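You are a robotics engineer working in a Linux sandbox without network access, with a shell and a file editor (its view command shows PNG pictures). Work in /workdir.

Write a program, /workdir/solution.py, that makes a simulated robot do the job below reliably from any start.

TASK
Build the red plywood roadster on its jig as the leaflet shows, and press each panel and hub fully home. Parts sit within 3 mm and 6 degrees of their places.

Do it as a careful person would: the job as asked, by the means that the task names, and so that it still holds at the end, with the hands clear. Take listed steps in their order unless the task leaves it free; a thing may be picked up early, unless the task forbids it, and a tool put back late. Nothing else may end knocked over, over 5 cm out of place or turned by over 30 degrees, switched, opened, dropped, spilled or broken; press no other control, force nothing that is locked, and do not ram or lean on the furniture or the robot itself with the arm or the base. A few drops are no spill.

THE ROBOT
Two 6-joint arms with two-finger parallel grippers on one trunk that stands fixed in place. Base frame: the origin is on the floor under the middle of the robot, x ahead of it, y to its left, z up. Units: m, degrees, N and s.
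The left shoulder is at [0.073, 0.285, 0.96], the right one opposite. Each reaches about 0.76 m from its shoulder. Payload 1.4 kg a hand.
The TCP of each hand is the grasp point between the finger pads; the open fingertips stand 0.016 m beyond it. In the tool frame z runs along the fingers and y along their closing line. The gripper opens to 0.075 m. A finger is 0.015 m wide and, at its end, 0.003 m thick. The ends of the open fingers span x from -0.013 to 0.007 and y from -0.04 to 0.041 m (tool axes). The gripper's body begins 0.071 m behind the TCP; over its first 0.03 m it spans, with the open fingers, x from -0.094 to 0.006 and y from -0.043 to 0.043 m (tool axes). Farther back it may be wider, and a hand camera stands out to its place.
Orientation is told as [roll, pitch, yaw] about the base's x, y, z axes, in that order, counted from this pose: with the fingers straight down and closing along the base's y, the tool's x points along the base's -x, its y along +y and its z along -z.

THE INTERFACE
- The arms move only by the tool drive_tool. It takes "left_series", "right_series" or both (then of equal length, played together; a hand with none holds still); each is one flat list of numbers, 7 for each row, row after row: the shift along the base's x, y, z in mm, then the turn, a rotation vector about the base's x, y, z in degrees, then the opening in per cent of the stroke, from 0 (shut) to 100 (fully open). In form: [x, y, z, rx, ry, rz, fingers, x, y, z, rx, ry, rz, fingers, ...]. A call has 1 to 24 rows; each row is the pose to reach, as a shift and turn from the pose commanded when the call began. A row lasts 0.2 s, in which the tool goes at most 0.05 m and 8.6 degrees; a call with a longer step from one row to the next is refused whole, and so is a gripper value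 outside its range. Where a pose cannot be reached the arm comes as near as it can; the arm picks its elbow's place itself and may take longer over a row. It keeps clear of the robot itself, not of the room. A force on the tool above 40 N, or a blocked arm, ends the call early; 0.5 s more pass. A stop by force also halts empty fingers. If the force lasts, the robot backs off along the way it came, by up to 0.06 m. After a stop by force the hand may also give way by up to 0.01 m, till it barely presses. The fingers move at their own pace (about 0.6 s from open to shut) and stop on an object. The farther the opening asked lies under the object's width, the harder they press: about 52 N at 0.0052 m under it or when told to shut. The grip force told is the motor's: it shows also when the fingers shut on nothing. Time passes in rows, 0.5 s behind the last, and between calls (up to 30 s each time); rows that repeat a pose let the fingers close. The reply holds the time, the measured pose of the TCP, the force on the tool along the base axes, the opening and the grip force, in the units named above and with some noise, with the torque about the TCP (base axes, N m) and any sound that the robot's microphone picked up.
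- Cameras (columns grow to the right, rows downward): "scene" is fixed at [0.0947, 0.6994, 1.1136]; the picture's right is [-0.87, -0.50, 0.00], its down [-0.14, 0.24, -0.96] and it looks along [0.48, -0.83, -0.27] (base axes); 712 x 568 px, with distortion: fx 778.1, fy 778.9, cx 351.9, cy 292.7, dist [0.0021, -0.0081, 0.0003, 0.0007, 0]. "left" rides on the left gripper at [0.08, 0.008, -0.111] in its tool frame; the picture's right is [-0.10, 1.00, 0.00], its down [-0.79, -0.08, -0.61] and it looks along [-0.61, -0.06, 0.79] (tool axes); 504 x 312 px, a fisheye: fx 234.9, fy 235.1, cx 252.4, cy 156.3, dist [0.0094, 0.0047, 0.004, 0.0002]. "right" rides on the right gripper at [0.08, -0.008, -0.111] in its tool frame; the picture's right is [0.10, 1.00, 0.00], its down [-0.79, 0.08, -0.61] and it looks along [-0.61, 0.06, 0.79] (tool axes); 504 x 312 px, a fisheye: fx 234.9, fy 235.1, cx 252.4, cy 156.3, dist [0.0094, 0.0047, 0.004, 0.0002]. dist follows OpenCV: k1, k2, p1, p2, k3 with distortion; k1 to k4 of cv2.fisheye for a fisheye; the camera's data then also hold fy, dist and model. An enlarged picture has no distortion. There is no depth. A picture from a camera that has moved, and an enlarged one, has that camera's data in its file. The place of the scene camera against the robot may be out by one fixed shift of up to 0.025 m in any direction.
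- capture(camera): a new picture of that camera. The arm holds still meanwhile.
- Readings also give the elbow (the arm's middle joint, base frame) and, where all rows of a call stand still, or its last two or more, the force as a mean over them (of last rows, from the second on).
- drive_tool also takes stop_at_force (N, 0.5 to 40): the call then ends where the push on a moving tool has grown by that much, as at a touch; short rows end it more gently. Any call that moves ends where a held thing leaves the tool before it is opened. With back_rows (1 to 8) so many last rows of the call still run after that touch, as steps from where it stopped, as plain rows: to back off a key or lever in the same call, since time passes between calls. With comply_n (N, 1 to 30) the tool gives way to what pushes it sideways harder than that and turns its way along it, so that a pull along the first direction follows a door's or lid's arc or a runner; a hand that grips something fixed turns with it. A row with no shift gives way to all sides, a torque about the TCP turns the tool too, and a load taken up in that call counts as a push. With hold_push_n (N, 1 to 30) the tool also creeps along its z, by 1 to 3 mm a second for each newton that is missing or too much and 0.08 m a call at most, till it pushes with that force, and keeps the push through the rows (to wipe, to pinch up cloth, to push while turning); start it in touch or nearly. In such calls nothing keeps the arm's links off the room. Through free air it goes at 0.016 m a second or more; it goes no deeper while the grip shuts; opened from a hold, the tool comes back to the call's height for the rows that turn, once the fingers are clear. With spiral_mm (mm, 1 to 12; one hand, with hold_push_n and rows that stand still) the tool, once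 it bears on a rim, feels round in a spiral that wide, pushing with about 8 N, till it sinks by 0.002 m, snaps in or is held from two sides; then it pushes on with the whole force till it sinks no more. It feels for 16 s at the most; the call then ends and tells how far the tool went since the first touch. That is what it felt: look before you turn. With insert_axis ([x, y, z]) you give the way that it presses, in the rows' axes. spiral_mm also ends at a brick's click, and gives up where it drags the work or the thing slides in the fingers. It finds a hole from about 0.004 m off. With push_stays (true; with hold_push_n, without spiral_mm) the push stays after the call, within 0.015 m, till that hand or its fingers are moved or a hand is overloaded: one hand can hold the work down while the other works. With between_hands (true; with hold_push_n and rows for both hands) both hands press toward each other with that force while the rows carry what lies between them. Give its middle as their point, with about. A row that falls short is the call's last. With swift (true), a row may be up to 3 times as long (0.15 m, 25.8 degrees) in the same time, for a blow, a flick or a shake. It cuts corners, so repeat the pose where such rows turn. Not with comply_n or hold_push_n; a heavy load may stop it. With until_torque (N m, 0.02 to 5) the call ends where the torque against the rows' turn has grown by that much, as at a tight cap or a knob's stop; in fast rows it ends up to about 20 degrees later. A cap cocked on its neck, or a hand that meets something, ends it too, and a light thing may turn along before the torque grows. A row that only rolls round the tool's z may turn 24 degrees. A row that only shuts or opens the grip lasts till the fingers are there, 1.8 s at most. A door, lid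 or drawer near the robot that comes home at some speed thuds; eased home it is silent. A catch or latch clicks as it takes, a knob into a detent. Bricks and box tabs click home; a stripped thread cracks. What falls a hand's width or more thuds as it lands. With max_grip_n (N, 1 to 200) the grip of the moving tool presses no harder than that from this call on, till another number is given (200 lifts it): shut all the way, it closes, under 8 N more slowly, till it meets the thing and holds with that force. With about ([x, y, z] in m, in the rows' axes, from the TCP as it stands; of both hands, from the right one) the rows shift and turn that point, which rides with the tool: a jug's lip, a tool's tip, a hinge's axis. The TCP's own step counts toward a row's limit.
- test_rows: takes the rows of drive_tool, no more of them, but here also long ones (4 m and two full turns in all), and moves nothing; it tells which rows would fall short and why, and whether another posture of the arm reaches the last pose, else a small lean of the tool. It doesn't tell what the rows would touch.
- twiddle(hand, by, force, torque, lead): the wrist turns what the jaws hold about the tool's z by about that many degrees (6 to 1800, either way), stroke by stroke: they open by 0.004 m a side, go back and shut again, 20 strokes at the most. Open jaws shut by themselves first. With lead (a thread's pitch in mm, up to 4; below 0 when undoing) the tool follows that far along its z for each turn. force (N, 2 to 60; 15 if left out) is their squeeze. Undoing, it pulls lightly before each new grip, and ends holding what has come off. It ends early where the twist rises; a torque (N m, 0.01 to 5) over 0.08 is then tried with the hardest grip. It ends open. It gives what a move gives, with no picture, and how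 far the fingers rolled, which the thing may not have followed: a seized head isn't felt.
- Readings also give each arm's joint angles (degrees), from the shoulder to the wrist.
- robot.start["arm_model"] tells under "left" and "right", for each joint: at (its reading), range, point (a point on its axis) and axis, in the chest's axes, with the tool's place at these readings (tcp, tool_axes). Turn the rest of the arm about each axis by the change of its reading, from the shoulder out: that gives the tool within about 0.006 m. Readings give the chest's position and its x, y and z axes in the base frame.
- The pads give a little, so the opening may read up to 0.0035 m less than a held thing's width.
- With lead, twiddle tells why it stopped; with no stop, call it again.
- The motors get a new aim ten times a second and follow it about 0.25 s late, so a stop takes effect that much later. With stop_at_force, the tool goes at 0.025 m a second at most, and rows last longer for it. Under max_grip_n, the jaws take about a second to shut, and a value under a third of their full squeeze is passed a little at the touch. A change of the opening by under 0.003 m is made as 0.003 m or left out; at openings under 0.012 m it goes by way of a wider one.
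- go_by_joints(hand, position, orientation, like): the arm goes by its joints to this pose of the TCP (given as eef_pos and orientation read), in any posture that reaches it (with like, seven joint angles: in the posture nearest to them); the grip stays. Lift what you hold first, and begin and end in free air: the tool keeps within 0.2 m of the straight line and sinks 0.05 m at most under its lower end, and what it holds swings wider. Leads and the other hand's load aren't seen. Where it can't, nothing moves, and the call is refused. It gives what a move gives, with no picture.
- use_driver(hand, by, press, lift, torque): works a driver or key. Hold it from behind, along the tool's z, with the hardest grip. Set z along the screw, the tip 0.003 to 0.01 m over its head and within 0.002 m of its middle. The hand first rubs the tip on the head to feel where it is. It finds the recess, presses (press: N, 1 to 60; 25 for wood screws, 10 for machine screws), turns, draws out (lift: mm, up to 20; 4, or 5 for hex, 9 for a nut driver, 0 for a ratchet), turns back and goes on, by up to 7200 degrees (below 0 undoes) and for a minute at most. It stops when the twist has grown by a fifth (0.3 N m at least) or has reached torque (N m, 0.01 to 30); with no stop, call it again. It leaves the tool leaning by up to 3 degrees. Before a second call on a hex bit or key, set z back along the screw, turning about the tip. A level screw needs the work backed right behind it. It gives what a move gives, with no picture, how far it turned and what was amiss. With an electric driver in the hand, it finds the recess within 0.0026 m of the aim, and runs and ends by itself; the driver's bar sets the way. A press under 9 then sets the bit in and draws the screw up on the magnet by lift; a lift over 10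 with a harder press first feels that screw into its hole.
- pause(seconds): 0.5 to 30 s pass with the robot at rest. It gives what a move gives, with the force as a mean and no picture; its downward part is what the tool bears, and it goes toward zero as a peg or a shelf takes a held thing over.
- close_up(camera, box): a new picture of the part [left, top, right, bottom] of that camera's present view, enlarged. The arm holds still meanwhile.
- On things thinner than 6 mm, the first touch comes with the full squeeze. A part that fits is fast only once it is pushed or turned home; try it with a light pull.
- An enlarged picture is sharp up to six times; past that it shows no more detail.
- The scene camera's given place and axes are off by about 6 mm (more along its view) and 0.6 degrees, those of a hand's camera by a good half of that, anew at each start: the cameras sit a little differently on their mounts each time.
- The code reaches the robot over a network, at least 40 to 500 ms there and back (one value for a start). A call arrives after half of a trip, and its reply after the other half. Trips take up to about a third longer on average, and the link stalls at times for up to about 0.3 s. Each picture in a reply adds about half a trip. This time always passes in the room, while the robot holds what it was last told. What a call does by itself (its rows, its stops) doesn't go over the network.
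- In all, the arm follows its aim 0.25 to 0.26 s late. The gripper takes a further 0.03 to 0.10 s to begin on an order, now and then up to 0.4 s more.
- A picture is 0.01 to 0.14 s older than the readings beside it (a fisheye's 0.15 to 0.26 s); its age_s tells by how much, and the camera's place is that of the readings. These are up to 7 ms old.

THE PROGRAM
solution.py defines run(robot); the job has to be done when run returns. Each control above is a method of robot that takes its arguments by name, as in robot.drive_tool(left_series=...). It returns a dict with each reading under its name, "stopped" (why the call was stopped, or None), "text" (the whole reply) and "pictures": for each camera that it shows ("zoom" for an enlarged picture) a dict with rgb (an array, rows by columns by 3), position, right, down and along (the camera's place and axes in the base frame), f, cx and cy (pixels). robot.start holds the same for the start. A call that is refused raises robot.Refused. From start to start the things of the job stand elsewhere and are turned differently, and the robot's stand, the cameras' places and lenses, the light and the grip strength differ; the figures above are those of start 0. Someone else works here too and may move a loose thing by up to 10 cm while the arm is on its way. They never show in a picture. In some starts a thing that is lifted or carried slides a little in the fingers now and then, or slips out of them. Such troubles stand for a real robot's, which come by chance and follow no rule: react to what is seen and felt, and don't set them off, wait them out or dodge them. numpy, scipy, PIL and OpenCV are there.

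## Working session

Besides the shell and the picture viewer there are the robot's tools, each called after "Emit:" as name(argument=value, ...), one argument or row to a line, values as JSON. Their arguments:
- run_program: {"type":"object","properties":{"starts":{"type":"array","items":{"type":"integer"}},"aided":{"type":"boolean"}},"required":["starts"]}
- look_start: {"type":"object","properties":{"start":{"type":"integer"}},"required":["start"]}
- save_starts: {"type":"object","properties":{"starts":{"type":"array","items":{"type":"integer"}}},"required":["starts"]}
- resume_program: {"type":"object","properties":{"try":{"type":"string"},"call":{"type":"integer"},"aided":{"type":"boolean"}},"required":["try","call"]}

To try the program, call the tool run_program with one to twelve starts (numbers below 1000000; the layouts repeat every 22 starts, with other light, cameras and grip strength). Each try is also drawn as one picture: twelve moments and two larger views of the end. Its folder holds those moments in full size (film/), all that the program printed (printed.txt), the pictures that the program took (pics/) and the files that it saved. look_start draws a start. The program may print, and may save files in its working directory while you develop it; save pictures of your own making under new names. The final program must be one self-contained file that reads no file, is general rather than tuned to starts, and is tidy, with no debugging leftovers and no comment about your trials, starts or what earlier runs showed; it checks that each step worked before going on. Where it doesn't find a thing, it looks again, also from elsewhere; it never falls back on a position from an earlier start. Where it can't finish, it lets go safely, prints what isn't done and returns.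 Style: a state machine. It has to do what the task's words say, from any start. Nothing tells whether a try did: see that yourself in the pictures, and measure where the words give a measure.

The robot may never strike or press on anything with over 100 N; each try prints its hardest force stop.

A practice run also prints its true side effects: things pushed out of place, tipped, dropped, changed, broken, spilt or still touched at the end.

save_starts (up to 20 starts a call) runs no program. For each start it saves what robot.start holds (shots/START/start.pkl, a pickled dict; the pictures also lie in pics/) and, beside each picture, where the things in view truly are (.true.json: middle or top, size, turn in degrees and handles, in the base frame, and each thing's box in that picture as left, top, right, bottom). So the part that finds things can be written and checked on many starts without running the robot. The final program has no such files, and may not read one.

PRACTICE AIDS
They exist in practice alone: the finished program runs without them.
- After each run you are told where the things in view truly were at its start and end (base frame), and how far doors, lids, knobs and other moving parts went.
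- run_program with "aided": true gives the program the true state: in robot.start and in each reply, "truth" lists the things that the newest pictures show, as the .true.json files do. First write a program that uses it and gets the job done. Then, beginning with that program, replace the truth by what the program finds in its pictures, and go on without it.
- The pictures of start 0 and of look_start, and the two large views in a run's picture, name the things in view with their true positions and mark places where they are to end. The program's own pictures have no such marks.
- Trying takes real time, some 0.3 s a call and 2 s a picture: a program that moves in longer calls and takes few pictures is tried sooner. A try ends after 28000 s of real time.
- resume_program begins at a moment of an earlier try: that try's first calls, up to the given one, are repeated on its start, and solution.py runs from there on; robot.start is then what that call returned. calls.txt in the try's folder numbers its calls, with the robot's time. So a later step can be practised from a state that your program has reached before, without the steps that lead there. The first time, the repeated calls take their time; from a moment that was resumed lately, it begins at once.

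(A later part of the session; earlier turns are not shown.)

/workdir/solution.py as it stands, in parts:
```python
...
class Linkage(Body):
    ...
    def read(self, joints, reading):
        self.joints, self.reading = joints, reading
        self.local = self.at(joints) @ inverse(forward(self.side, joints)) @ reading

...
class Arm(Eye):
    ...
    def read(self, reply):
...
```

View /tmp/m.png

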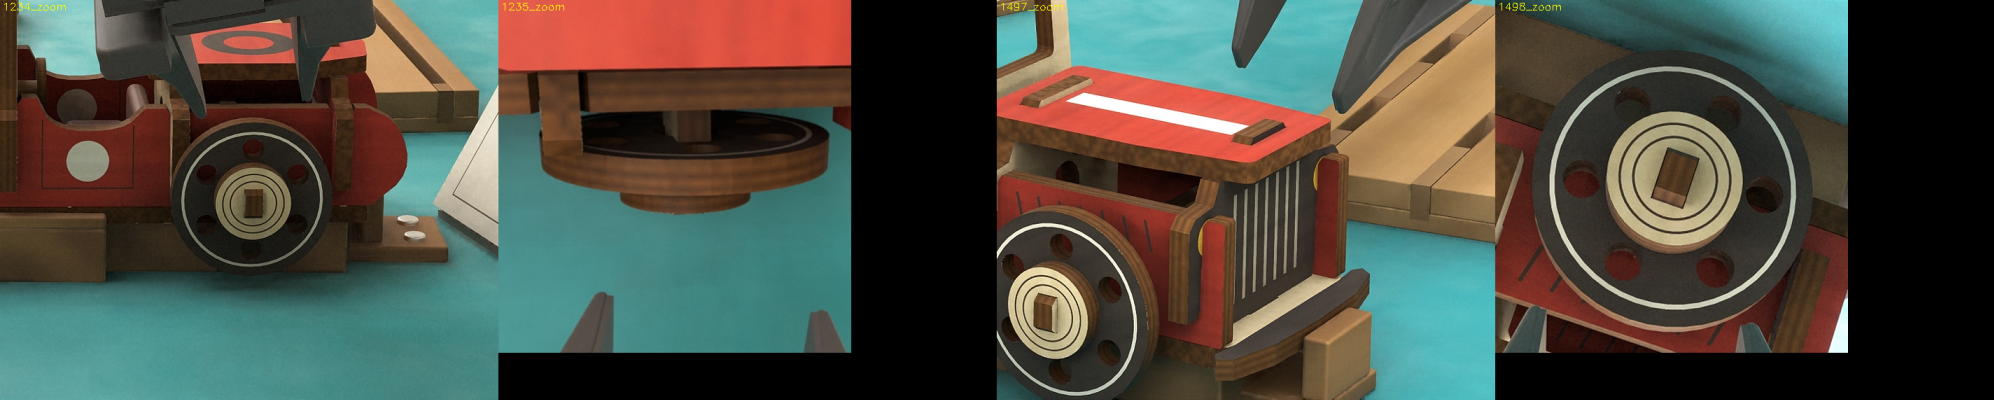

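View /workdir/runs/050_start153/film.png

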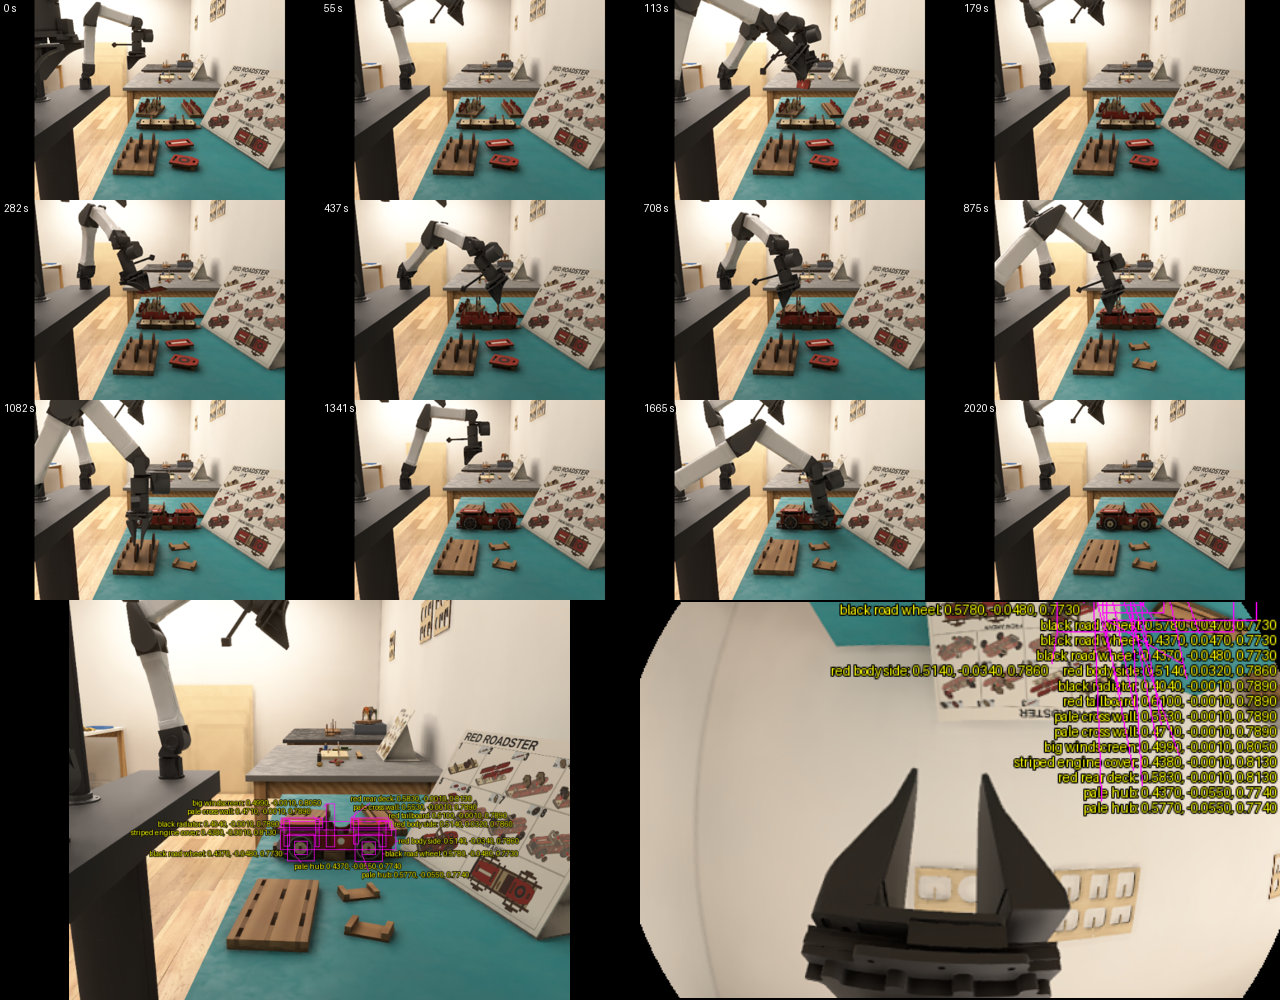

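```bash
cd /workdir; awk 'length>120 {print FILENAME": "FNR}' src/*; cat build.sh; ./build.sh "dict()"; wc -l solution.py; python3 -c "import ast;ast.parse(open('solution.py').read())"
```

```text
#!/bin/bash
# build.sh final | build.sh "dict(ck=..., until=...)" [experiment.py]
cd /workdir
python3 - "$@" <<'PY'
import sys,glob,re
src='\n\n'.join(open(f).read().strip('\n')+'\n' for f in sorted(glob.glob('src/*.py')))
if sys.argv[1]!='final':
    src+='\nOPT = '+sys.argv[1]+'\n'+(open(sys.argv[2]).read() if len(sys.argv)>2 else '')+open('dev/wrap.py').read()
else:
    src=re.sub(r'(?m)^ *note\(.*\)\n','',src); assert 'note(' not in src
compile(src,'solution.py','exec');open('solution.py','w').write(src)
PY
2772 solution.py
```

Emit:
run_program(
  starts=[164,165,166,167,168,169,170,172,173,174,175,183],
)

```text
start 164: the program ran to its end; ended at 1777 s after 1383 calls; force stops 0; side effects: none; picture: runs/051_start164/film.png
truly, at the start (base frame, m): black road wheel middle [0.443, -0.158, 0.775], turned -100.0 degrees; black road wheel middle [0.427, -0.247, 0.775], turned -100.0 degrees; black road wheel middle [0.484, -0.165, 0.775], turned -100.0 degrees; black road wheel middle [0.469, -0.254, 0.775], turned -100.0 degrees; red body side middle [0.563, 0.318, 0.767], turned 165.0 degrees; red body side middle [0.604, 0.307, 0.767], turned 165.0 degrees; black radiator middle [0.384, 0.232, 0.775], turned -84.0 degrees; red tailboard middle [0.393, 0.132, 0.775], turned -84.0 degrees; pale cross wall middle [0.421, 0.236, 0.775], turned -84.0 degrees; pale cross wall middle [0.431, 0.136, 0.775], turned -84.0 degrees; big windscreen middle [0.471, 0.19, 0.791], turned -84.0 degrees; striped engine cover middle [0.687, -0.154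, 0.757], turned -100.0 degrees; red rear deck middle [0.576, -0.241, 0.757], turned -65.0 degrees; pale hub middle [0.409, -0.107, 0.76], turned 80.0 degrees; pale hub middle [0.399, -0.166, 0.76], turned 80.0 degrees; pale hub middle [0.388, -0.225, 0.76], turned 80.0 degrees
truly, at the end (base frame, m): black road wheel middle [0.577, -0.048, 0.773], turned 180.0 degrees; black road wheel middle [0.578, 0.046, 0.773], turned 0.0 degrees; black road wheel middle [0.437, -0.047, 0.773], turned 180.0 degrees; black road wheel middle [0.438, 0.047, 0.773], turned 180.0 degrees; red body side middle [0.515, 0.032, 0.786], turned -90.0 degrees; red body side middle [0.514, -0.034, 0.786], turned -90.0 degrees; black radiator middle [0.405, 0.0, 0.789], turned -90.0 degrees; red tailboard middle [0.611, -0.001, 0.789], turned -90.0 degrees; pale cross wall middle [0.472, -0.001, 0.789], turned -90.0 degrees; pale cross wall middle [0.554, -0.001, 0.789], turned -90.0 degrees; big windscreen middle [0.499, -0.001, 0.805], turned -90.0 degrees; striped engine cover middle [0.438, 0.0, 0.813], turned -90.0 degrees; red rear deck middle [0.584, -0.001, 0.813], turned -91.0 degrees; pale hub middle [0.437, -0.054, 0.774], turned -1.0 degrees; pale hub middle [0.438, 0.054, 0.774], turned 0.0 degrees; pale hub middle [0.577, -0.055, 0.774], turned -180.0 degrees
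The roadster is built.
calls 1383 real 2423 sim 1777.5

start 165: the program ran to its end; ended at 1719 s after 1292 calls; force stops 0; side effects: none; picture: runs/051_start165/film.png
truly, at the start (base frame, m): black road wheel middle [0.355, -0.227, 0.775], turned -91.0 degrees; black road wheel middle [0.353, -0.317, 0.775], turned -91.0 degrees; black road wheel middle [0.397, -0.228, 0.775], turned -91.0 degrees; black road wheel middle [0.395, -0.318, 0.775], turned -91.0 degrees; red body side middle [0.564, 0.218, 0.767], turned -172.0 degrees; red body side middle [0.606, 0.224, 0.767], turned -172.0 degrees; black radiator middle [0.36, 0.242, 0.775], turned -98.0 degrees; red tailboard middle [0.346, 0.143, 0.775], turned -98.0 degrees; pale cross wall middle [0.398, 0.237, 0.775], turned -98.0 degrees; pale cross wall middle [0.384, 0.138, 0.775], turned -98.0 degrees; big windscreen middle [0.435, 0.181, 0.791], turned -98.0 degrees; striped engine cover middle [0.524, -0.155, 0.757], turned -112.0 degrees; red rear deck middle [0.59, -0.382, 0.757], turned -111.0 degrees; pale hub middle [0.314, -0.181, 0.76], turned 89.0 degrees; pale hub middle [0.313, -0.241, 0.76], turned 89.0 degrees; pale hub middle [0.311, -0.301, 0.76], turned 89.0 degrees
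truly, at the end (base frame, m): black road wheel middle [0.528, -0.098, 0.773], turned 180.0 degrees; black road wheel middle [0.388, -0.097, 0.773], turned 0.0 degrees; black road wheel middle [0.388, -0.003, 0.773], turned 179.0 degrees; black road wheel middle [0.528, -0.004, 0.773], turned 179.0 degrees; red body side middle [0.465, -0.018, 0.786], turned -90.0 degrees; red body side middle [0.465, -0.084, 0.786], turned -90.0 degrees; black radiator middle [0.355, -0.05, 0.789], turned -90.0 degrees; red tailboard middle [0.561, -0.052, 0.789], turned -91.0 degrees; pale cross wall middle [0.422, -0.05, 0.789], turned -91.0 degrees; pale cross wall middle [0.504, -0.051, 0.789], turned -90.0 degrees; big windscreen middle [0.45, -0.051, 0.805], turned -90.0 degrees; striped engine cover middle [0.389, -0.05, 0.813], turned -90.0 degrees; red rear deck middle [0.534, -0.051, 0.813], turned -90.0 degrees; pale hub middle [0.388, -0.104, 0.774], turned -1.0 degrees; pale hub middle [0.389, 0.004, 0.774], turned 0.0 degrees; pale hub middle [0.528, -0.105, 0.774], turned -180.0 degrees
The roadster is built.
calls 1292 real 2257 sim 1718.5

start 166: the program ran to its end; ended at 2022 s after 1518 calls; force stops 0; side effects: none; picture: runs/051_start166/film.png
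truly, at the start (base frame, m): black road wheel middle [0.437, -0.156, 0.775], turned -88.0 degrees; black road wheel middle [0.44, -0.246, 0.775], turned -88.0 degrees; black road wheel middle [0.479, -0.155, 0.775], turned -88.0 degrees; black road wheel middle [0.482, -0.245, 0.775], turned -88.0 degrees; red body side middle [0.554, 0.191, 0.767], turned 179.0 degrees; red body side middle [0.596, 0.19, 0.767], turned 179.0 degrees; black radiator middle [0.365, 0.356, 0.775], turned -87.0 degrees; red tailboard middle [0.37, 0.256, 0.775], turned -87.0 degrees; pale cross wall middle [0.403, 0.358, 0.775], turned -87.0 degrees; pale cross wall middle [0.408, 0.258, 0.775], turned -87.0 degrees; big windscreen middle [0.45, 0.31, 0.791], turned -87.0 degrees; striped engine cover middle [0.604, -0.158, 0.757], turned -98.0 degrees; red rear deck middle [0.604, -0.327, 0.757], turned -87.0 degrees; pale hub middle [0.393, -0.113, 0.76], turned 92.0 degrees; pale hub middle [0.395, -0.173, 0.76], turned 92.0 degrees; pale hub middle [0.397, -0.233, 0.76], turned 92.0 degrees
truly, at the end (base frame, m): black road wheel middle [0.577, 0.047, 0.773], turned 0.0 degrees; black road wheel middle [0.577, -0.047, 0.773], turned 0.0 degrees; black road wheel middle [0.437, -0.046, 0.773], turned 180.0 degrees; black road wheel middle [0.437, 0.049, 0.773], turned 180.0 degrees; red body side middle [0.514, 0.033, 0.786], turned -90.0 degrees; red body side middle [0.514, -0.033, 0.786], turned -90.0 degrees; black radiator middle [0.404, 0.001, 0.789], turned -91.0 degrees; red tailboard middle [0.61, 0.0, 0.789], turned -90.0 degrees; pale cross wall middle [0.471, 0.001, 0.789], turned -90.0 degrees; pale cross wall middle [0.553, 0.0, 0.789], turned -90.0 degrees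; big windscreen middle [0.499, 0.0, 0.805], turned -90.0 degrees; striped engine cover middle [0.438, 0.001, 0.813], turned -90.0 degrees; red rear deck middle [0.583, 0.0, 0.813], turned -90.0 degrees; pale hub middle [0.437, -0.053, 0.774], turned 180.0 degrees; pale hub middle [0.577, -0.054, 0.774], turned -180.0 degrees; wall holder middle [0.406, 0.308, 0.749], turned -87.0 degrees
Setback in pick: the right arm stopped: stopped in row 7 (right hand): the held thing left the tool; the comma
The roadster is built.
calls 1518 real 2626 sim 2021.5

start 167: the program ran to its end; ended at 1995 s after 1482 calls; force stops 0; side effects: none; picture: runs/051_start167/film.png
truly, at the start (base frame, m): black road wheel middle [0.431, -0.069, 0.775], turned -83.0 degrees; black road wheel middle [0.442, -0.158, 0.775], turned -83.0 degrees; black road wheel middle [0.473, -0.064, 0.775], turned -83.0 degrees; black road wheel middle [0.484, -0.153, 0.775], turned -83.0 degrees; red body side middle [0.639, 0.381, 0.767], turned 176.0 degrees; red body side middle [0.68, 0.378, 0.767], turned 176.0 degrees; black radiator middle [0.409, 0.381, 0.775], turned -91.0 degrees; red tailboard middle [0.408, 0.281, 0.775], turned -91.0 degrees; pale cross wall middle [0.447, 0.381, 0.775], turned -91.0 degrees; pale cross wall middle [0.446, 0.281, 0.775], turned -91.0 degrees; big windscreen middle [0.491, 0.331, 0.791], turned -91.0 degrees; striped engine cover middle [0.654, -0.019, 0.757], turned -124.0 degrees; red rear deck middle [0.61, -0.114, 0.757], turned -87.0 degrees; pale hub middle [0.384, -0.03, 0.76], turned 97.0 degrees; pale hub middle [0.391, -0.089, 0.76], turned 97.0 degrees; pale hub middle [0.399, -0.149, 0.76], turned 97.0 degrees
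truly, at the end (base frame, m): black road wheel middle [0.579, 0.147, 0.773], turned 0.0 degrees; black road wheel middle [0.439, 0.147, 0.773], turned 0.0 degrees; black road wheel middle [0.578, 0.051, 0.773], turned 0.0 degrees; black road wheel middle [0.438, 0.052, 0.773], turned 180.0 degrees; red body side middle [0.515, 0.066, 0.786], turned -90.0 degrees; red body side middle [0.515, 0.132, 0.786], turned -90.0 degrees; black radiator middle [0.405, 0.1, 0.789], turned -90.0 degrees; red tailboard middle [0.611, 0.099, 0.789], turned -90.0 degrees; pale cross wall middle [0.554, 0.099, 0.789], turned -90.0 degrees; pale cross wall middle [0.472, 0.099, 0.789], turned -90.0 degrees; big windscreen middle [0.5, 0.099, 0.805], turned -90.0 degrees; striped engine cover middle [0.439, 0.1, 0.813], turned -90.0 degrees; red rear deck middle [0.584, 0.099, 0.813], turned -90.0 degrees; pale hub middle [0.578, 0.045, 0.774], turned -180.0 degrees; pale hub middle [0.438, 0.154, 0.774], turned 2.0 degrees; pale hub middle [0.578, 0.153, 0.774], turned 179.0 degrees
The roadster is built.
calls 1482 real 2612 sim 1994.6

start 168: the program ran to its end; ended at 2011 s after 1319 calls; force stops 0; side effects: none; picture: runs/051_start168/film.png
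truly, at the start (base frame, m): black road wheel middle [0.42, -0.099, 0.775], turned -77.0 degrees; black road wheel middle [0.44, -0.186, 0.775], turned -77.0 degrees; black road wheel middle [0.461, -0.089, 0.775], turned -77.0 degrees; black road wheel middle [0.481, -0.177, 0.775], turned -77.0 degrees; red body side middle [0.586, 0.274, 0.767], turned -164.0 degrees; red body side middle [0.627, 0.285, 0.767], turned -164.0 degrees; black radiator middle [0.415, 0.322, 0.775], turned -98.0 degrees; red tailboard middle [0.401, 0.223, 0.775], turned -98.0 degrees; pale cross wall middle [0.452, 0.316, 0.775], turned -98.0 degrees; pale cross wall middle [0.439, 0.217, 0.775], turned -98.0 degrees; big windscreen middle [0.49, 0.261, 0.791], turned -98.0 degrees; striped engine cover middle [0.638, -0.073, 0.757], turned -97.0 degrees; red rear deck middle [0.629, -0.167, 0.757], turned -116.0 degrees; pale hub middle [0.37, -0.064, 0.76], turned 103.0 degrees; pale hub middle [0.383, -0.123, 0.76], turned 103.0 degrees; pale hub middle [0.396, -0.181, 0.76], turned 103.0 degrees
truly, at the end (base frame, m): black road wheel middle [0.579, 0.096, 0.773], turned -1.0 degrees; black road wheel middle [0.578, 0.001, 0.773], turned 179.0 degrees; black road wheel middle [0.439, 0.098, 0.773], turned -1.0 degrees; black road wheel middle [0.437, 0.003, 0.773], turned 179.0 degrees; red body side middle [0.515, 0.083, 0.786], turned -91.0 degrees; red body side middle [0.515, 0.017, 0.786], turned -91.0 degrees; black radiator middle [0.405, 0.051, 0.789], turned -91.0 degrees; red tailboard middle [0.611, 0.048, 0.789], turned -91.0 degrees; pale cross wall middle [0.554, 0.049, 0.789], turned -91.0 degrees; pale cross wall middle [0.472, 0.05, 0.789], turned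 -91.0 degrees; big windscreen middle [0.5, 0.05, 0.805], turned -91.0 degrees; striped engine cover middle [0.439, 0.05, 0.813], turned -91.0 degrees; red rear deck middle [0.584, 0.049, 0.813], turned -91.0 degrees; pale hub middle [0.578, -0.005, 0.774], turned -1.0 degrees; pale hub middle [0.579, 0.103, 0.774], turned 173.0 degrees; pale hub middle [0.438, -0.004, 0.774], turned 179.0 degrees
Setback in regrasp: the front right wheel is out of reach
The roadster is built.
calls 1319 real 2543 sim 2010.6

start 169: the program ran to its end; ended at 1983 s after 1465 calls; force stops 0; side effects: none; picture: runs/051_start169/film.png
truly, at the start (base frame, m): black road wheel middle [0.413, -0.114, 0.775], turned -86.0 degrees; black road wheel middle [0.419, -0.204, 0.775], turned -86.0 degrees; black road wheel middle [0.455, -0.111, 0.775], turned -86.0 degrees; black road wheel middle [0.461, -0.201, 0.775], turned -86.0 degrees; red body side middle [0.593, 0.406, 0.767], turned -174.0 degrees; red body side middle [0.635, 0.41, 0.767], turned -174.0 degrees; black radiator middle [0.403, 0.316, 0.775], turned -89.0 degrees; red tailboard middle [0.405, 0.216, 0.775], turned -89.0 degrees; pale cross wall middle [0.441, 0.317, 0.775], turned -89.0 degrees; pale cross wall middle [0.443, 0.217, 0.775], turned -89.0 degrees; big windscreen middle [0.487, 0.268, 0.791], turned -89.0 degrees; striped engine cover middle [0.56, -0.03, 0.757], turned -118.0 degrees; red rear deck middle [0.556, -0.149, 0.757], turned -58.0 degrees; pale hub middle [0.368, -0.073, 0.76], turned 94.0 degrees; pale hub middle [0.372, -0.133, 0.76], turned 94.0 degrees; pale hub middle [0.377, -0.192, 0.76], turned 94.0 degrees
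truly, at the end (base frame, m): black road wheel middle [0.58, 0.146, 0.773], turned -1.0 degrees; black road wheel middle [0.439, 0.147, 0.773], turned -1.0 degrees; black road wheel middle [0.578, 0.051, 0.774], turned -1.0 degrees; black road wheel middle [0.438, 0.053, 0.773], turned 179.0 degrees; red body side middle [0.515, 0.066, 0.786], turned -91.0 degrees; red body side middle [0.516, 0.132, 0.786], turned -91.0 degrees; black radiator middle [0.406, 0.101, 0.789], turned -91.0 degrees; red tailboard middle [0.612, 0.098, 0.789], turned -91.0 degrees; pale cross wall middle [0.473, 0.1, 0.789], turned -91.0 degrees; pale cross wall middle [0.555, 0.099, 0.789], turned -91.0 degrees; big windscreen middle [0.5, 0.099, 0.805], turned -91.0 degrees; striped engine cover middle [0.439, 0.1, 0.813], turned -91.0 degrees; red rear deck middle [0.585, 0.099, 0.813], turned -91.0 degrees; pale hub middle [0.578, 0.044, 0.774], turned 179.0 degrees; pale hub middle [0.579, 0.152, 0.774], turned 179.0 degrees; pale hub middle [0.439, 0.154, 0.774], turned 180.0 degrees
Setback in offer: the left arm stopped: stopped in row 2 (left hand): the held thing left the tool; the comman
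The roadster is built.
calls 1465 real 2668 sim 1982.7

start 170: the program ran to its end; ended at 2112 s after 1373 calls; force stops 0; side effects: none; picture: runs/051_start170/film.png
truly, at the start (base frame, m): black road wheel middle [0.443, -0.346, 0.775], turned -95.0 degrees; black road wheel middle [0.435, -0.436, 0.775], turned -95.0 degrees; black road wheel middle [0.484, -0.35, 0.775], turned -95.0 degrees; black road wheel middle [0.477, -0.44, 0.775], turned -95.0 degrees; red body side middle [0.605, 0.164, 0.767], turned 177.0 degrees; red body side middle [0.647, 0.162, 0.767], turned 177.0 degrees; black radiator middle [0.396, 0.243, 0.775], turned -90.0 degrees; red tailboard middle [0.396, 0.143, 0.775], turned -90.0 degrees; pale cross wall middle [0.434, 0.243, 0.775], turned -90.0 degrees; pale cross wall middle [0.434, 0.143, 0.775], turned -90.0 degrees; big windscreen middle [0.479, 0.193, 0.791], turned -90.0 degrees; striped engine cover middle [0.585, -0.223, 0.757], turned -110.0 degrees; red rear deck middle [0.588, -0.327, 0.757], turned -80.0 degrees; pale hub middle [0.404, -0.298, 0.76], turned 85.0 degrees; pale hub middle [0.399, -0.358, 0.76], turned 85.0 degrees; pale hub middle [0.395, -0.418, 0.76], turned 85.0 degrees
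truly, at the end (base frame, m): black road wheel middle [0.578, -0.052, 0.773], turned 179.0 degrees; black road wheel middle [0.576, -0.147, 0.773], turned -1.0 degrees; black road wheel middle [0.438, -0.051, 0.773], turned -1.0 degrees; black road wheel middle [0.436, -0.146, 0.773], turned -1.0 degrees; red body side middle [0.514, -0.067, 0.786], turned -91.0 degrees; red body side middle [0.514, -0.133, 0.786], turned -91.0 degrees; black radiator middle [0.404, -0.098, 0.789], turned -90.0 degrees; red tailboard middle [0.61, -0.101, 0.789], turned -91.0 degrees; pale cross wall middle [0.471, -0.099, 0.789], turned -91.0 degrees; pale cross wall middle [0.553, -0.1, 0.789], turned -91.0 degrees; big windscreen middle [0.499, -0.099, 0.805], turned -91.0 degrees; striped engine cover middle [0.438, -0.099, 0.813], turned -91.0 degrees; red rear deck middle [0.583, -0.1, 0.813], turned -91.0 degrees; pale hub middle [0.578, -0.046, 0.774], turned 167.0 degrees; pale hub middle [0.577, -0.154, 0.774], turned 179.0 degrees; pale hub middle [0.437, -0.153, 0.774], turned -1.0 degrees
The roadster is built.
calls 1373 real 2518 sim 2112.1

start 172: the program ran to its end; ended at 2501 s after 1810 calls; force stops 0; side effects: none; picture: runs/051_start172/film.png
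truly, at the start (base frame, m): black road wheel middle [0.485, -0.211, 0.775], turned -82.0 degrees; black road wheel middle [0.497, -0.3, 0.775], turned -82.0 degrees; black road wheel middle [0.526, -0.205, 0.775], turned -82.0 degrees; black road wheel middle [0.539, -0.294, 0.775], turned -82.0 degrees; red body side middle [0.621, 0.192, 0.767], turned 178.0 degrees; red body side middle [0.663, 0.19, 0.767], turned 178.0 degrees; black radiator middle [0.469, 0.359, 0.775], turned -92.0 degrees; red tailboard middle [0.466, 0.259, 0.775], turned -92.0 degrees; pale cross wall middle [0.507, 0.358, 0.775], turned -92.0 degrees; pale cross wall middle [0.504, 0.258, 0.775], turned -92.0 degrees; big windscreen middle [0.55, 0.306, 0.791], turned -92.0 degrees; striped engine cover middle [0.636, -0.135, 0.757], turned -68.0 degrees; red rear deck middle [0.757, -0.286, 0.757], turned -98.0 degrees; pale hub middle [0.437, -0.172, 0.76], turned 98.0 degrees; pale hub middle [0.445, -0.231, 0.76], turned 98.0 degrees; pale hub middle [0.453, -0.291, 0.76], turned 98.0 degrees
truly, at the end (base frame, m): black road wheel middle [0.628, 0.047, 0.773], turned 0.0 degrees; black road wheel middle [0.628, -0.048, 0.773], turned 0.0 degrees; black road wheel middle [0.489, 0.046, 0.773], turned -180.0 degrees; black road wheel middle [0.488, -0.048, 0.773], turned -180.0 degrees; red body side middle [0.565, -0.034, 0.786], turned -90.0 degrees; red body side middle [0.565, 0.032, 0.786], turned -90.0 degrees; black radiator middle [0.455, -0.001, 0.789], turned -90.0 degrees; red tailboard middle [0.661, 0.0, 0.789], turned -90.0 degrees; pale cross wall middle [0.604, 0.0, 0.789], turned -90.0 degrees; pale cross wall middle [0.522, -0.001, 0.789], turned -90.0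 degrees; big windscreen middle [0.55, -0.001, 0.805], turned -89.0 degrees; striped engine cover middle [0.489, -0.001, 0.813], turned -90.0 degrees; red rear deck middle [0.634, 0.0, 0.813], turned -89.0 degrees; pale hub middle [0.628, 0.054, 0.774], turned 0.0 degrees; pale hub middle [0.629, -0.054, 0.774], turned -179.0 degrees; pale hub middle [0.488, 0.053, 0.774], turned 1.0 degrees
Setback in make_room: the side rack is in the way and out of reach
Setback in make_room: the side rack is in the way and out of reach
Setback in insert: the rear left wheel does not go in
Setback in offer: the rear left wheel is out of sight
Setback in insert: the rear left hub is out of sight
The roadster is built.
calls 1810 real 3201 sim 2501.1

start 173: the program ran to its end; ended at 2373 s after 1440 calls; force stops 0; side effects: none; picture: runs/051_start173/film.png
truly, at the start (base frame, m): black road wheel middle [0.496, -0.281, 0.775], turned -88.0 degrees; black road wheel middle [0.499, -0.371, 0.775], turned -88.0 degrees; black road wheel middle [0.538, -0.279, 0.775], turned -88.0 degrees; black road wheel middle [0.541, -0.369, 0.775], turned -88.0 degrees; red body side middle [0.677, 0.13, 0.767], turned 175.0 degrees; red body side middle [0.718, 0.126, 0.767], turned 175.0 degrees; black radiator middle [0.458, 0.169, 0.775], turned -98.0 degrees; red tailboard middle [0.443, 0.07, 0.775], turned -98.0 degrees; pale cross wall middle [0.496, 0.163, 0.775], turned -98.0 degrees; pale cross wall middle [0.481, 0.064, 0.775], turned -98.0 degrees; big windscreen middle [0.532, 0.107, 0.791], turned -98.0 degrees; striped engine cover middle [0.688, -0.217, 0.757], turned -65.0 degrees; red rear deck middle [0.714, -0.33, 0.757], turned -97.0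 degrees; pale hub middle [0.452, -0.238, 0.76], turned 92.0 degrees; pale hub middle [0.454, -0.298, 0.76], turned 92.0 degrees; pale hub middle [0.457, -0.358, 0.76], turned 92.0 degrees
truly, at the end (base frame, m): black road wheel middle [0.628, -0.148, 0.773], turned 179.0 degrees; black road wheel middle [0.628, -0.054, 0.773], turned -1.0 degrees; black road wheel middle [0.488, -0.053, 0.773], turned 179.0 degrees; black road wheel middle [0.487, -0.147, 0.773], turned 179.0 degrees; red body side middle [0.564, -0.133, 0.786], turned -91.0 degrees; red body side middle [0.565, -0.067, 0.786], turned -91.0 degrees; black radiator middle [0.455, -0.099, 0.789], turned -91.0 degrees; red tailboard middle [0.661, -0.101, 0.789], turned -91.0 degrees; pale cross wall middle [0.522, -0.1, 0.789], turned -90.0 degrees; pale cross wall middle [0.604, -0.101, 0.789], turned -91.0 degrees; big windscreen middle [0.549, -0.1, 0.805], turned -91.0 degrees; striped engine cover middle [0.488, -0.1, 0.813], turned -91.0 degrees; red rear deck middle [0.634, -0.101, 0.813], turned -91.0 degrees; pale hub middle [0.488, -0.046, 0.774], turned 0.0 degrees; pale hub middle [0.628, -0.047, 0.774], turned -1.0 degrees; pale hub middle [0.627, -0.155, 0.774], turned 180.0 degrees
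The roadster is built.
calls 1440 real 2822 sim 2372.7

start 174: the program ran to its end; ended at 2128 s after 1363 calls; force stops 0; side effects: none; picture: runs/051_start174/film.png
truly, at the start (base frame, m): black road wheel middle [0.445, -0.241, 0.775], turned -87.0 degrees; black road wheel middle [0.45, -0.331, 0.775], turned -87.0 degrees; black road wheel middle [0.487, -0.239, 0.775], turned -87.0 degrees; black road wheel middle [0.491, -0.329, 0.775], turned -87.0 degrees; red body side middle [0.593, 0.25, 0.767], turned 162.0 degrees; red body side middle [0.633, 0.238, 0.767], turned 162.0 degrees; black radiator middle [0.419, 0.264, 0.775], turned -88.0 degrees; red tailboard middle [0.422, 0.164, 0.775], turned -88.0 degrees; pale cross wall middle [0.457, 0.265, 0.775], turned -88.0 degrees; pale cross wall middle [0.46, 0.165, 0.775], turned -88.0 degrees; big windscreen middle [0.503, 0.217, 0.791], turned -88.0 degrees; striped engine cover middle [0.628, -0.121, 0.757], turned -77.0 degrees; red rear deck middle [0.62, -0.285, 0.757], turned -125.0 degrees; pale hub middle [0.402, -0.198, 0.76], turned 93.0 degrees; pale hub middle [0.404, -0.258, 0.76], turned 93.0 degrees; pale hub middle [0.407, -0.318, 0.76], turned 93.0 degrees
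truly, at the end (base frame, m): black road wheel middle [0.578, 0.046, 0.773], turned 0.0 degrees; black road wheel middle [0.578, -0.048, 0.773], turned 0.0 degrees; black road wheel middle [0.438, 0.047, 0.773], turned 180.0 degrees; black road wheel middle [0.437, -0.048, 0.773], turned 0.0 degrees; red body side middle [0.515, 0.032, 0.786], turned -90.0 degrees; red body side middle [0.514, -0.034, 0.786], turned -90.0 degrees; black radiator middle [0.405, 0.0, 0.789], turned -90.0 degrees; red tailboard middle [0.611, -0.001, 0.789], turned -90.0 degrees; pale cross wall middle [0.472, -0.001, 0.789], turned -90.0 degrees; pale cross wall middle [0.554, -0.001, 0.789], turned -90.0 degrees; big windscreen middle [0.499, -0.001, 0.805], turned -90.0 degrees; striped engine cover middle [0.438, -0.001, 0.813], turned -90.0 degrees; red rear deck middle [0.584, -0.001, 0.813], turned -90.0 degrees; pale hub middle [0.438, -0.054, 0.774], turned -1.0 degrees; pale hub middle [0.578, 0.053, 0.774], turned -1.0 degrees; pale hub middle [0.578, -0.055, 0.774], turned 180.0 degrees
The roadster is built.
calls 1363 real 2555 sim 2128.1

start 175: the program ran to its end; ended at 2124 s after 1552 calls; force stops 0; side effects: none; picture: runs/051_start175/film.png
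truly, at the start (base frame, m): black road wheel middle [0.418, -0.245, 0.775], turned -93.0 degrees; black road wheel middle [0.414, -0.335, 0.775], turned -93.0 degrees; black road wheel middle [0.46, -0.247, 0.775], turned -93.0 degrees; black road wheel middle [0.456, -0.337, 0.775], turned -93.0 degrees; red body side middle [0.623, 0.27, 0.767], turned -174.0 degrees; red body side middle [0.665, 0.275, 0.767], turned -174.0 degrees; black radiator middle [0.4, 0.305, 0.775], turned -103.0 degrees; red tailboard middle [0.378, 0.208, 0.775], turned -103.0 degrees; pale cross wall middle [0.437, 0.297, 0.775], turned -103.0 degrees; pale cross wall middle [0.415, 0.2, 0.775], turned -103.0 degrees; big windscreen middle [0.47, 0.239, 0.791], turned -103.0 degrees; striped engine cover middle [0.547, -0.215, 0.757], turned -75.0 degrees; red rear deck middle [0.556, -0.346, 0.757], turned -110.0 degrees; pale hub middle [0.378, -0.198, 0.76], turned 87.0 degrees; pale hub middle [0.375, -0.258, 0.76], turned 87.0 degrees; pale hub middle [0.373, -0.318, 0.76], turned 87.0 degrees
truly, at the end (base frame, m): black road wheel middle [0.579, 0.047, 0.773], turned 0.0 degrees; black road wheel middle [0.579, -0.047, 0.773], turned -180.0 degrees; black road wheel middle [0.438, 0.047, 0.773], turned -180.0 degrees; black road wheel middle [0.438, -0.047, 0.773], turned -180.0 degrees; red body side middle [0.516, 0.033, 0.786], turned -90.0 degrees; red body side middle [0.516, -0.033, 0.786], turned -90.0 degrees; black radiator middle [0.406, 0.0, 0.789], turned -90.0 degrees; red tailboard middle [0.612, 0.0, 0.789], turned -90.0 degrees; pale cross wall middle [0.555, 0.0, 0.789], turned -90.0 degrees; pale cross wall middle [0.473, 0.0, 0.789], turned -90.0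 degrees; big windscreen middle [0.5, 0.0, 0.805], turned -90.0 degrees; striped engine cover middle [0.439, 0.0, 0.813], turned -90.0 degrees; red rear deck middle [0.585, 0.0, 0.813], turned -90.0 degrees; pale hub middle [0.579, -0.054, 0.774], turned -180.0 degrees; pale hub middle [0.439, -0.054, 0.774], turned -3.0 degrees
Setback in insert: the windscreen does not go in
Setback in hand_over: the hub is not where it was
Setback in hand_over: the hub is not where it was
Setback in hand_over: the hub is not where it was
Setback in hand_over: the hub is not where it was
Setback in hand_over: the hub is not where it was
Setback in hand_over: no grasp on the hub will do
The roadster is built.
calls 1552 real 2854 sim 2124.1

start 183: the program ran to its end; ended at 2163 s after 1437 calls; force stops 0; side effects: none; picture: runs/051_start183/film.png
truly, at the start (base frame, m): black road wheel middle [0.459, -0.204, 0.775], turned -90.0 degrees; black road wheel middle [0.458, -0.294, 0.775], turned -90.0 degrees; black road wheel middle [0.501, -0.204, 0.775], turned -90.0 degrees; black road wheel middle [0.5, -0.294, 0.775], turned -90.0 degrees; red body side middle [0.667, 0.244, 0.767], turned -177.0 degrees; red body side middle [0.709, 0.246, 0.767], turned -177.0 degrees; black radiator middle [0.434, 0.265, 0.775], turned -84.0 degrees; red tailboard middle [0.445, 0.166, 0.775], turned -84.0 degrees; pale cross wall middle [0.472, 0.27, 0.775], turned -84.0 degrees; pale cross wall middle [0.482, 0.17, 0.775], turned -84.0 degrees; big windscreen middle [0.522, 0.225, 0.791], turned -84.0 degrees; striped engine cover middle [0.601, -0.169, 0.757], turned -66.0 degrees; red rear deck middle [0.647, -0.345, 0.757], turned -68.0 degrees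; pale hub middle [0.417, -0.159, 0.76], turned 90.0 degrees; pale hub middle [0.417, -0.219, 0.76], turned 90.0 degrees; pale hub middle [0.416, -0.279, 0.76], turned 90.0 degrees
truly, at the end (base frame, m): black road wheel middle [0.627, -0.048, 0.773], turned 180.0 degrees; black road wheel middle [0.627, 0.046, 0.773], turned 180.0 degrees; black road wheel middle [0.487, -0.047, 0.773], turned 180.0 degrees; black road wheel middle [0.488, 0.047, 0.773], turned 180.0 degrees; red body side middle [0.564, -0.034, 0.786], turned -90.0 degrees; red body side middle [0.564, 0.032, 0.786], turned -90.0 degrees; black radiator middle [0.454, 0.0, 0.789], turned -91.0 degrees; red tailboard middle [0.66, -0.002, 0.789], turned -90.0 degrees; pale cross wall middle [0.521, 0.0, 0.789], turned -91.0 degrees; pale cross wall middle [0.603, -0.001, 0.789], turned -90.0 degrees; big windscreen middle [0.549, -0.001, 0.805], turned -91.0 degrees; striped engine cover middle [0.488, 0.0, 0.813], turned -91.0 degrees; red rear deck middle [0.633, -0.001, 0.813], turned -91.0 degrees; pale hub middle [0.488, 0.054, 0.774], turned 0.0 degrees; pale hub middle [0.487, -0.054, 0.774], turned -1.0 degrees; pale hub middle [0.628, 0.053, 0.774], turned -1.0 degrees
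The roadster is built.
calls 1437 real 2638 sim 2162.8
```

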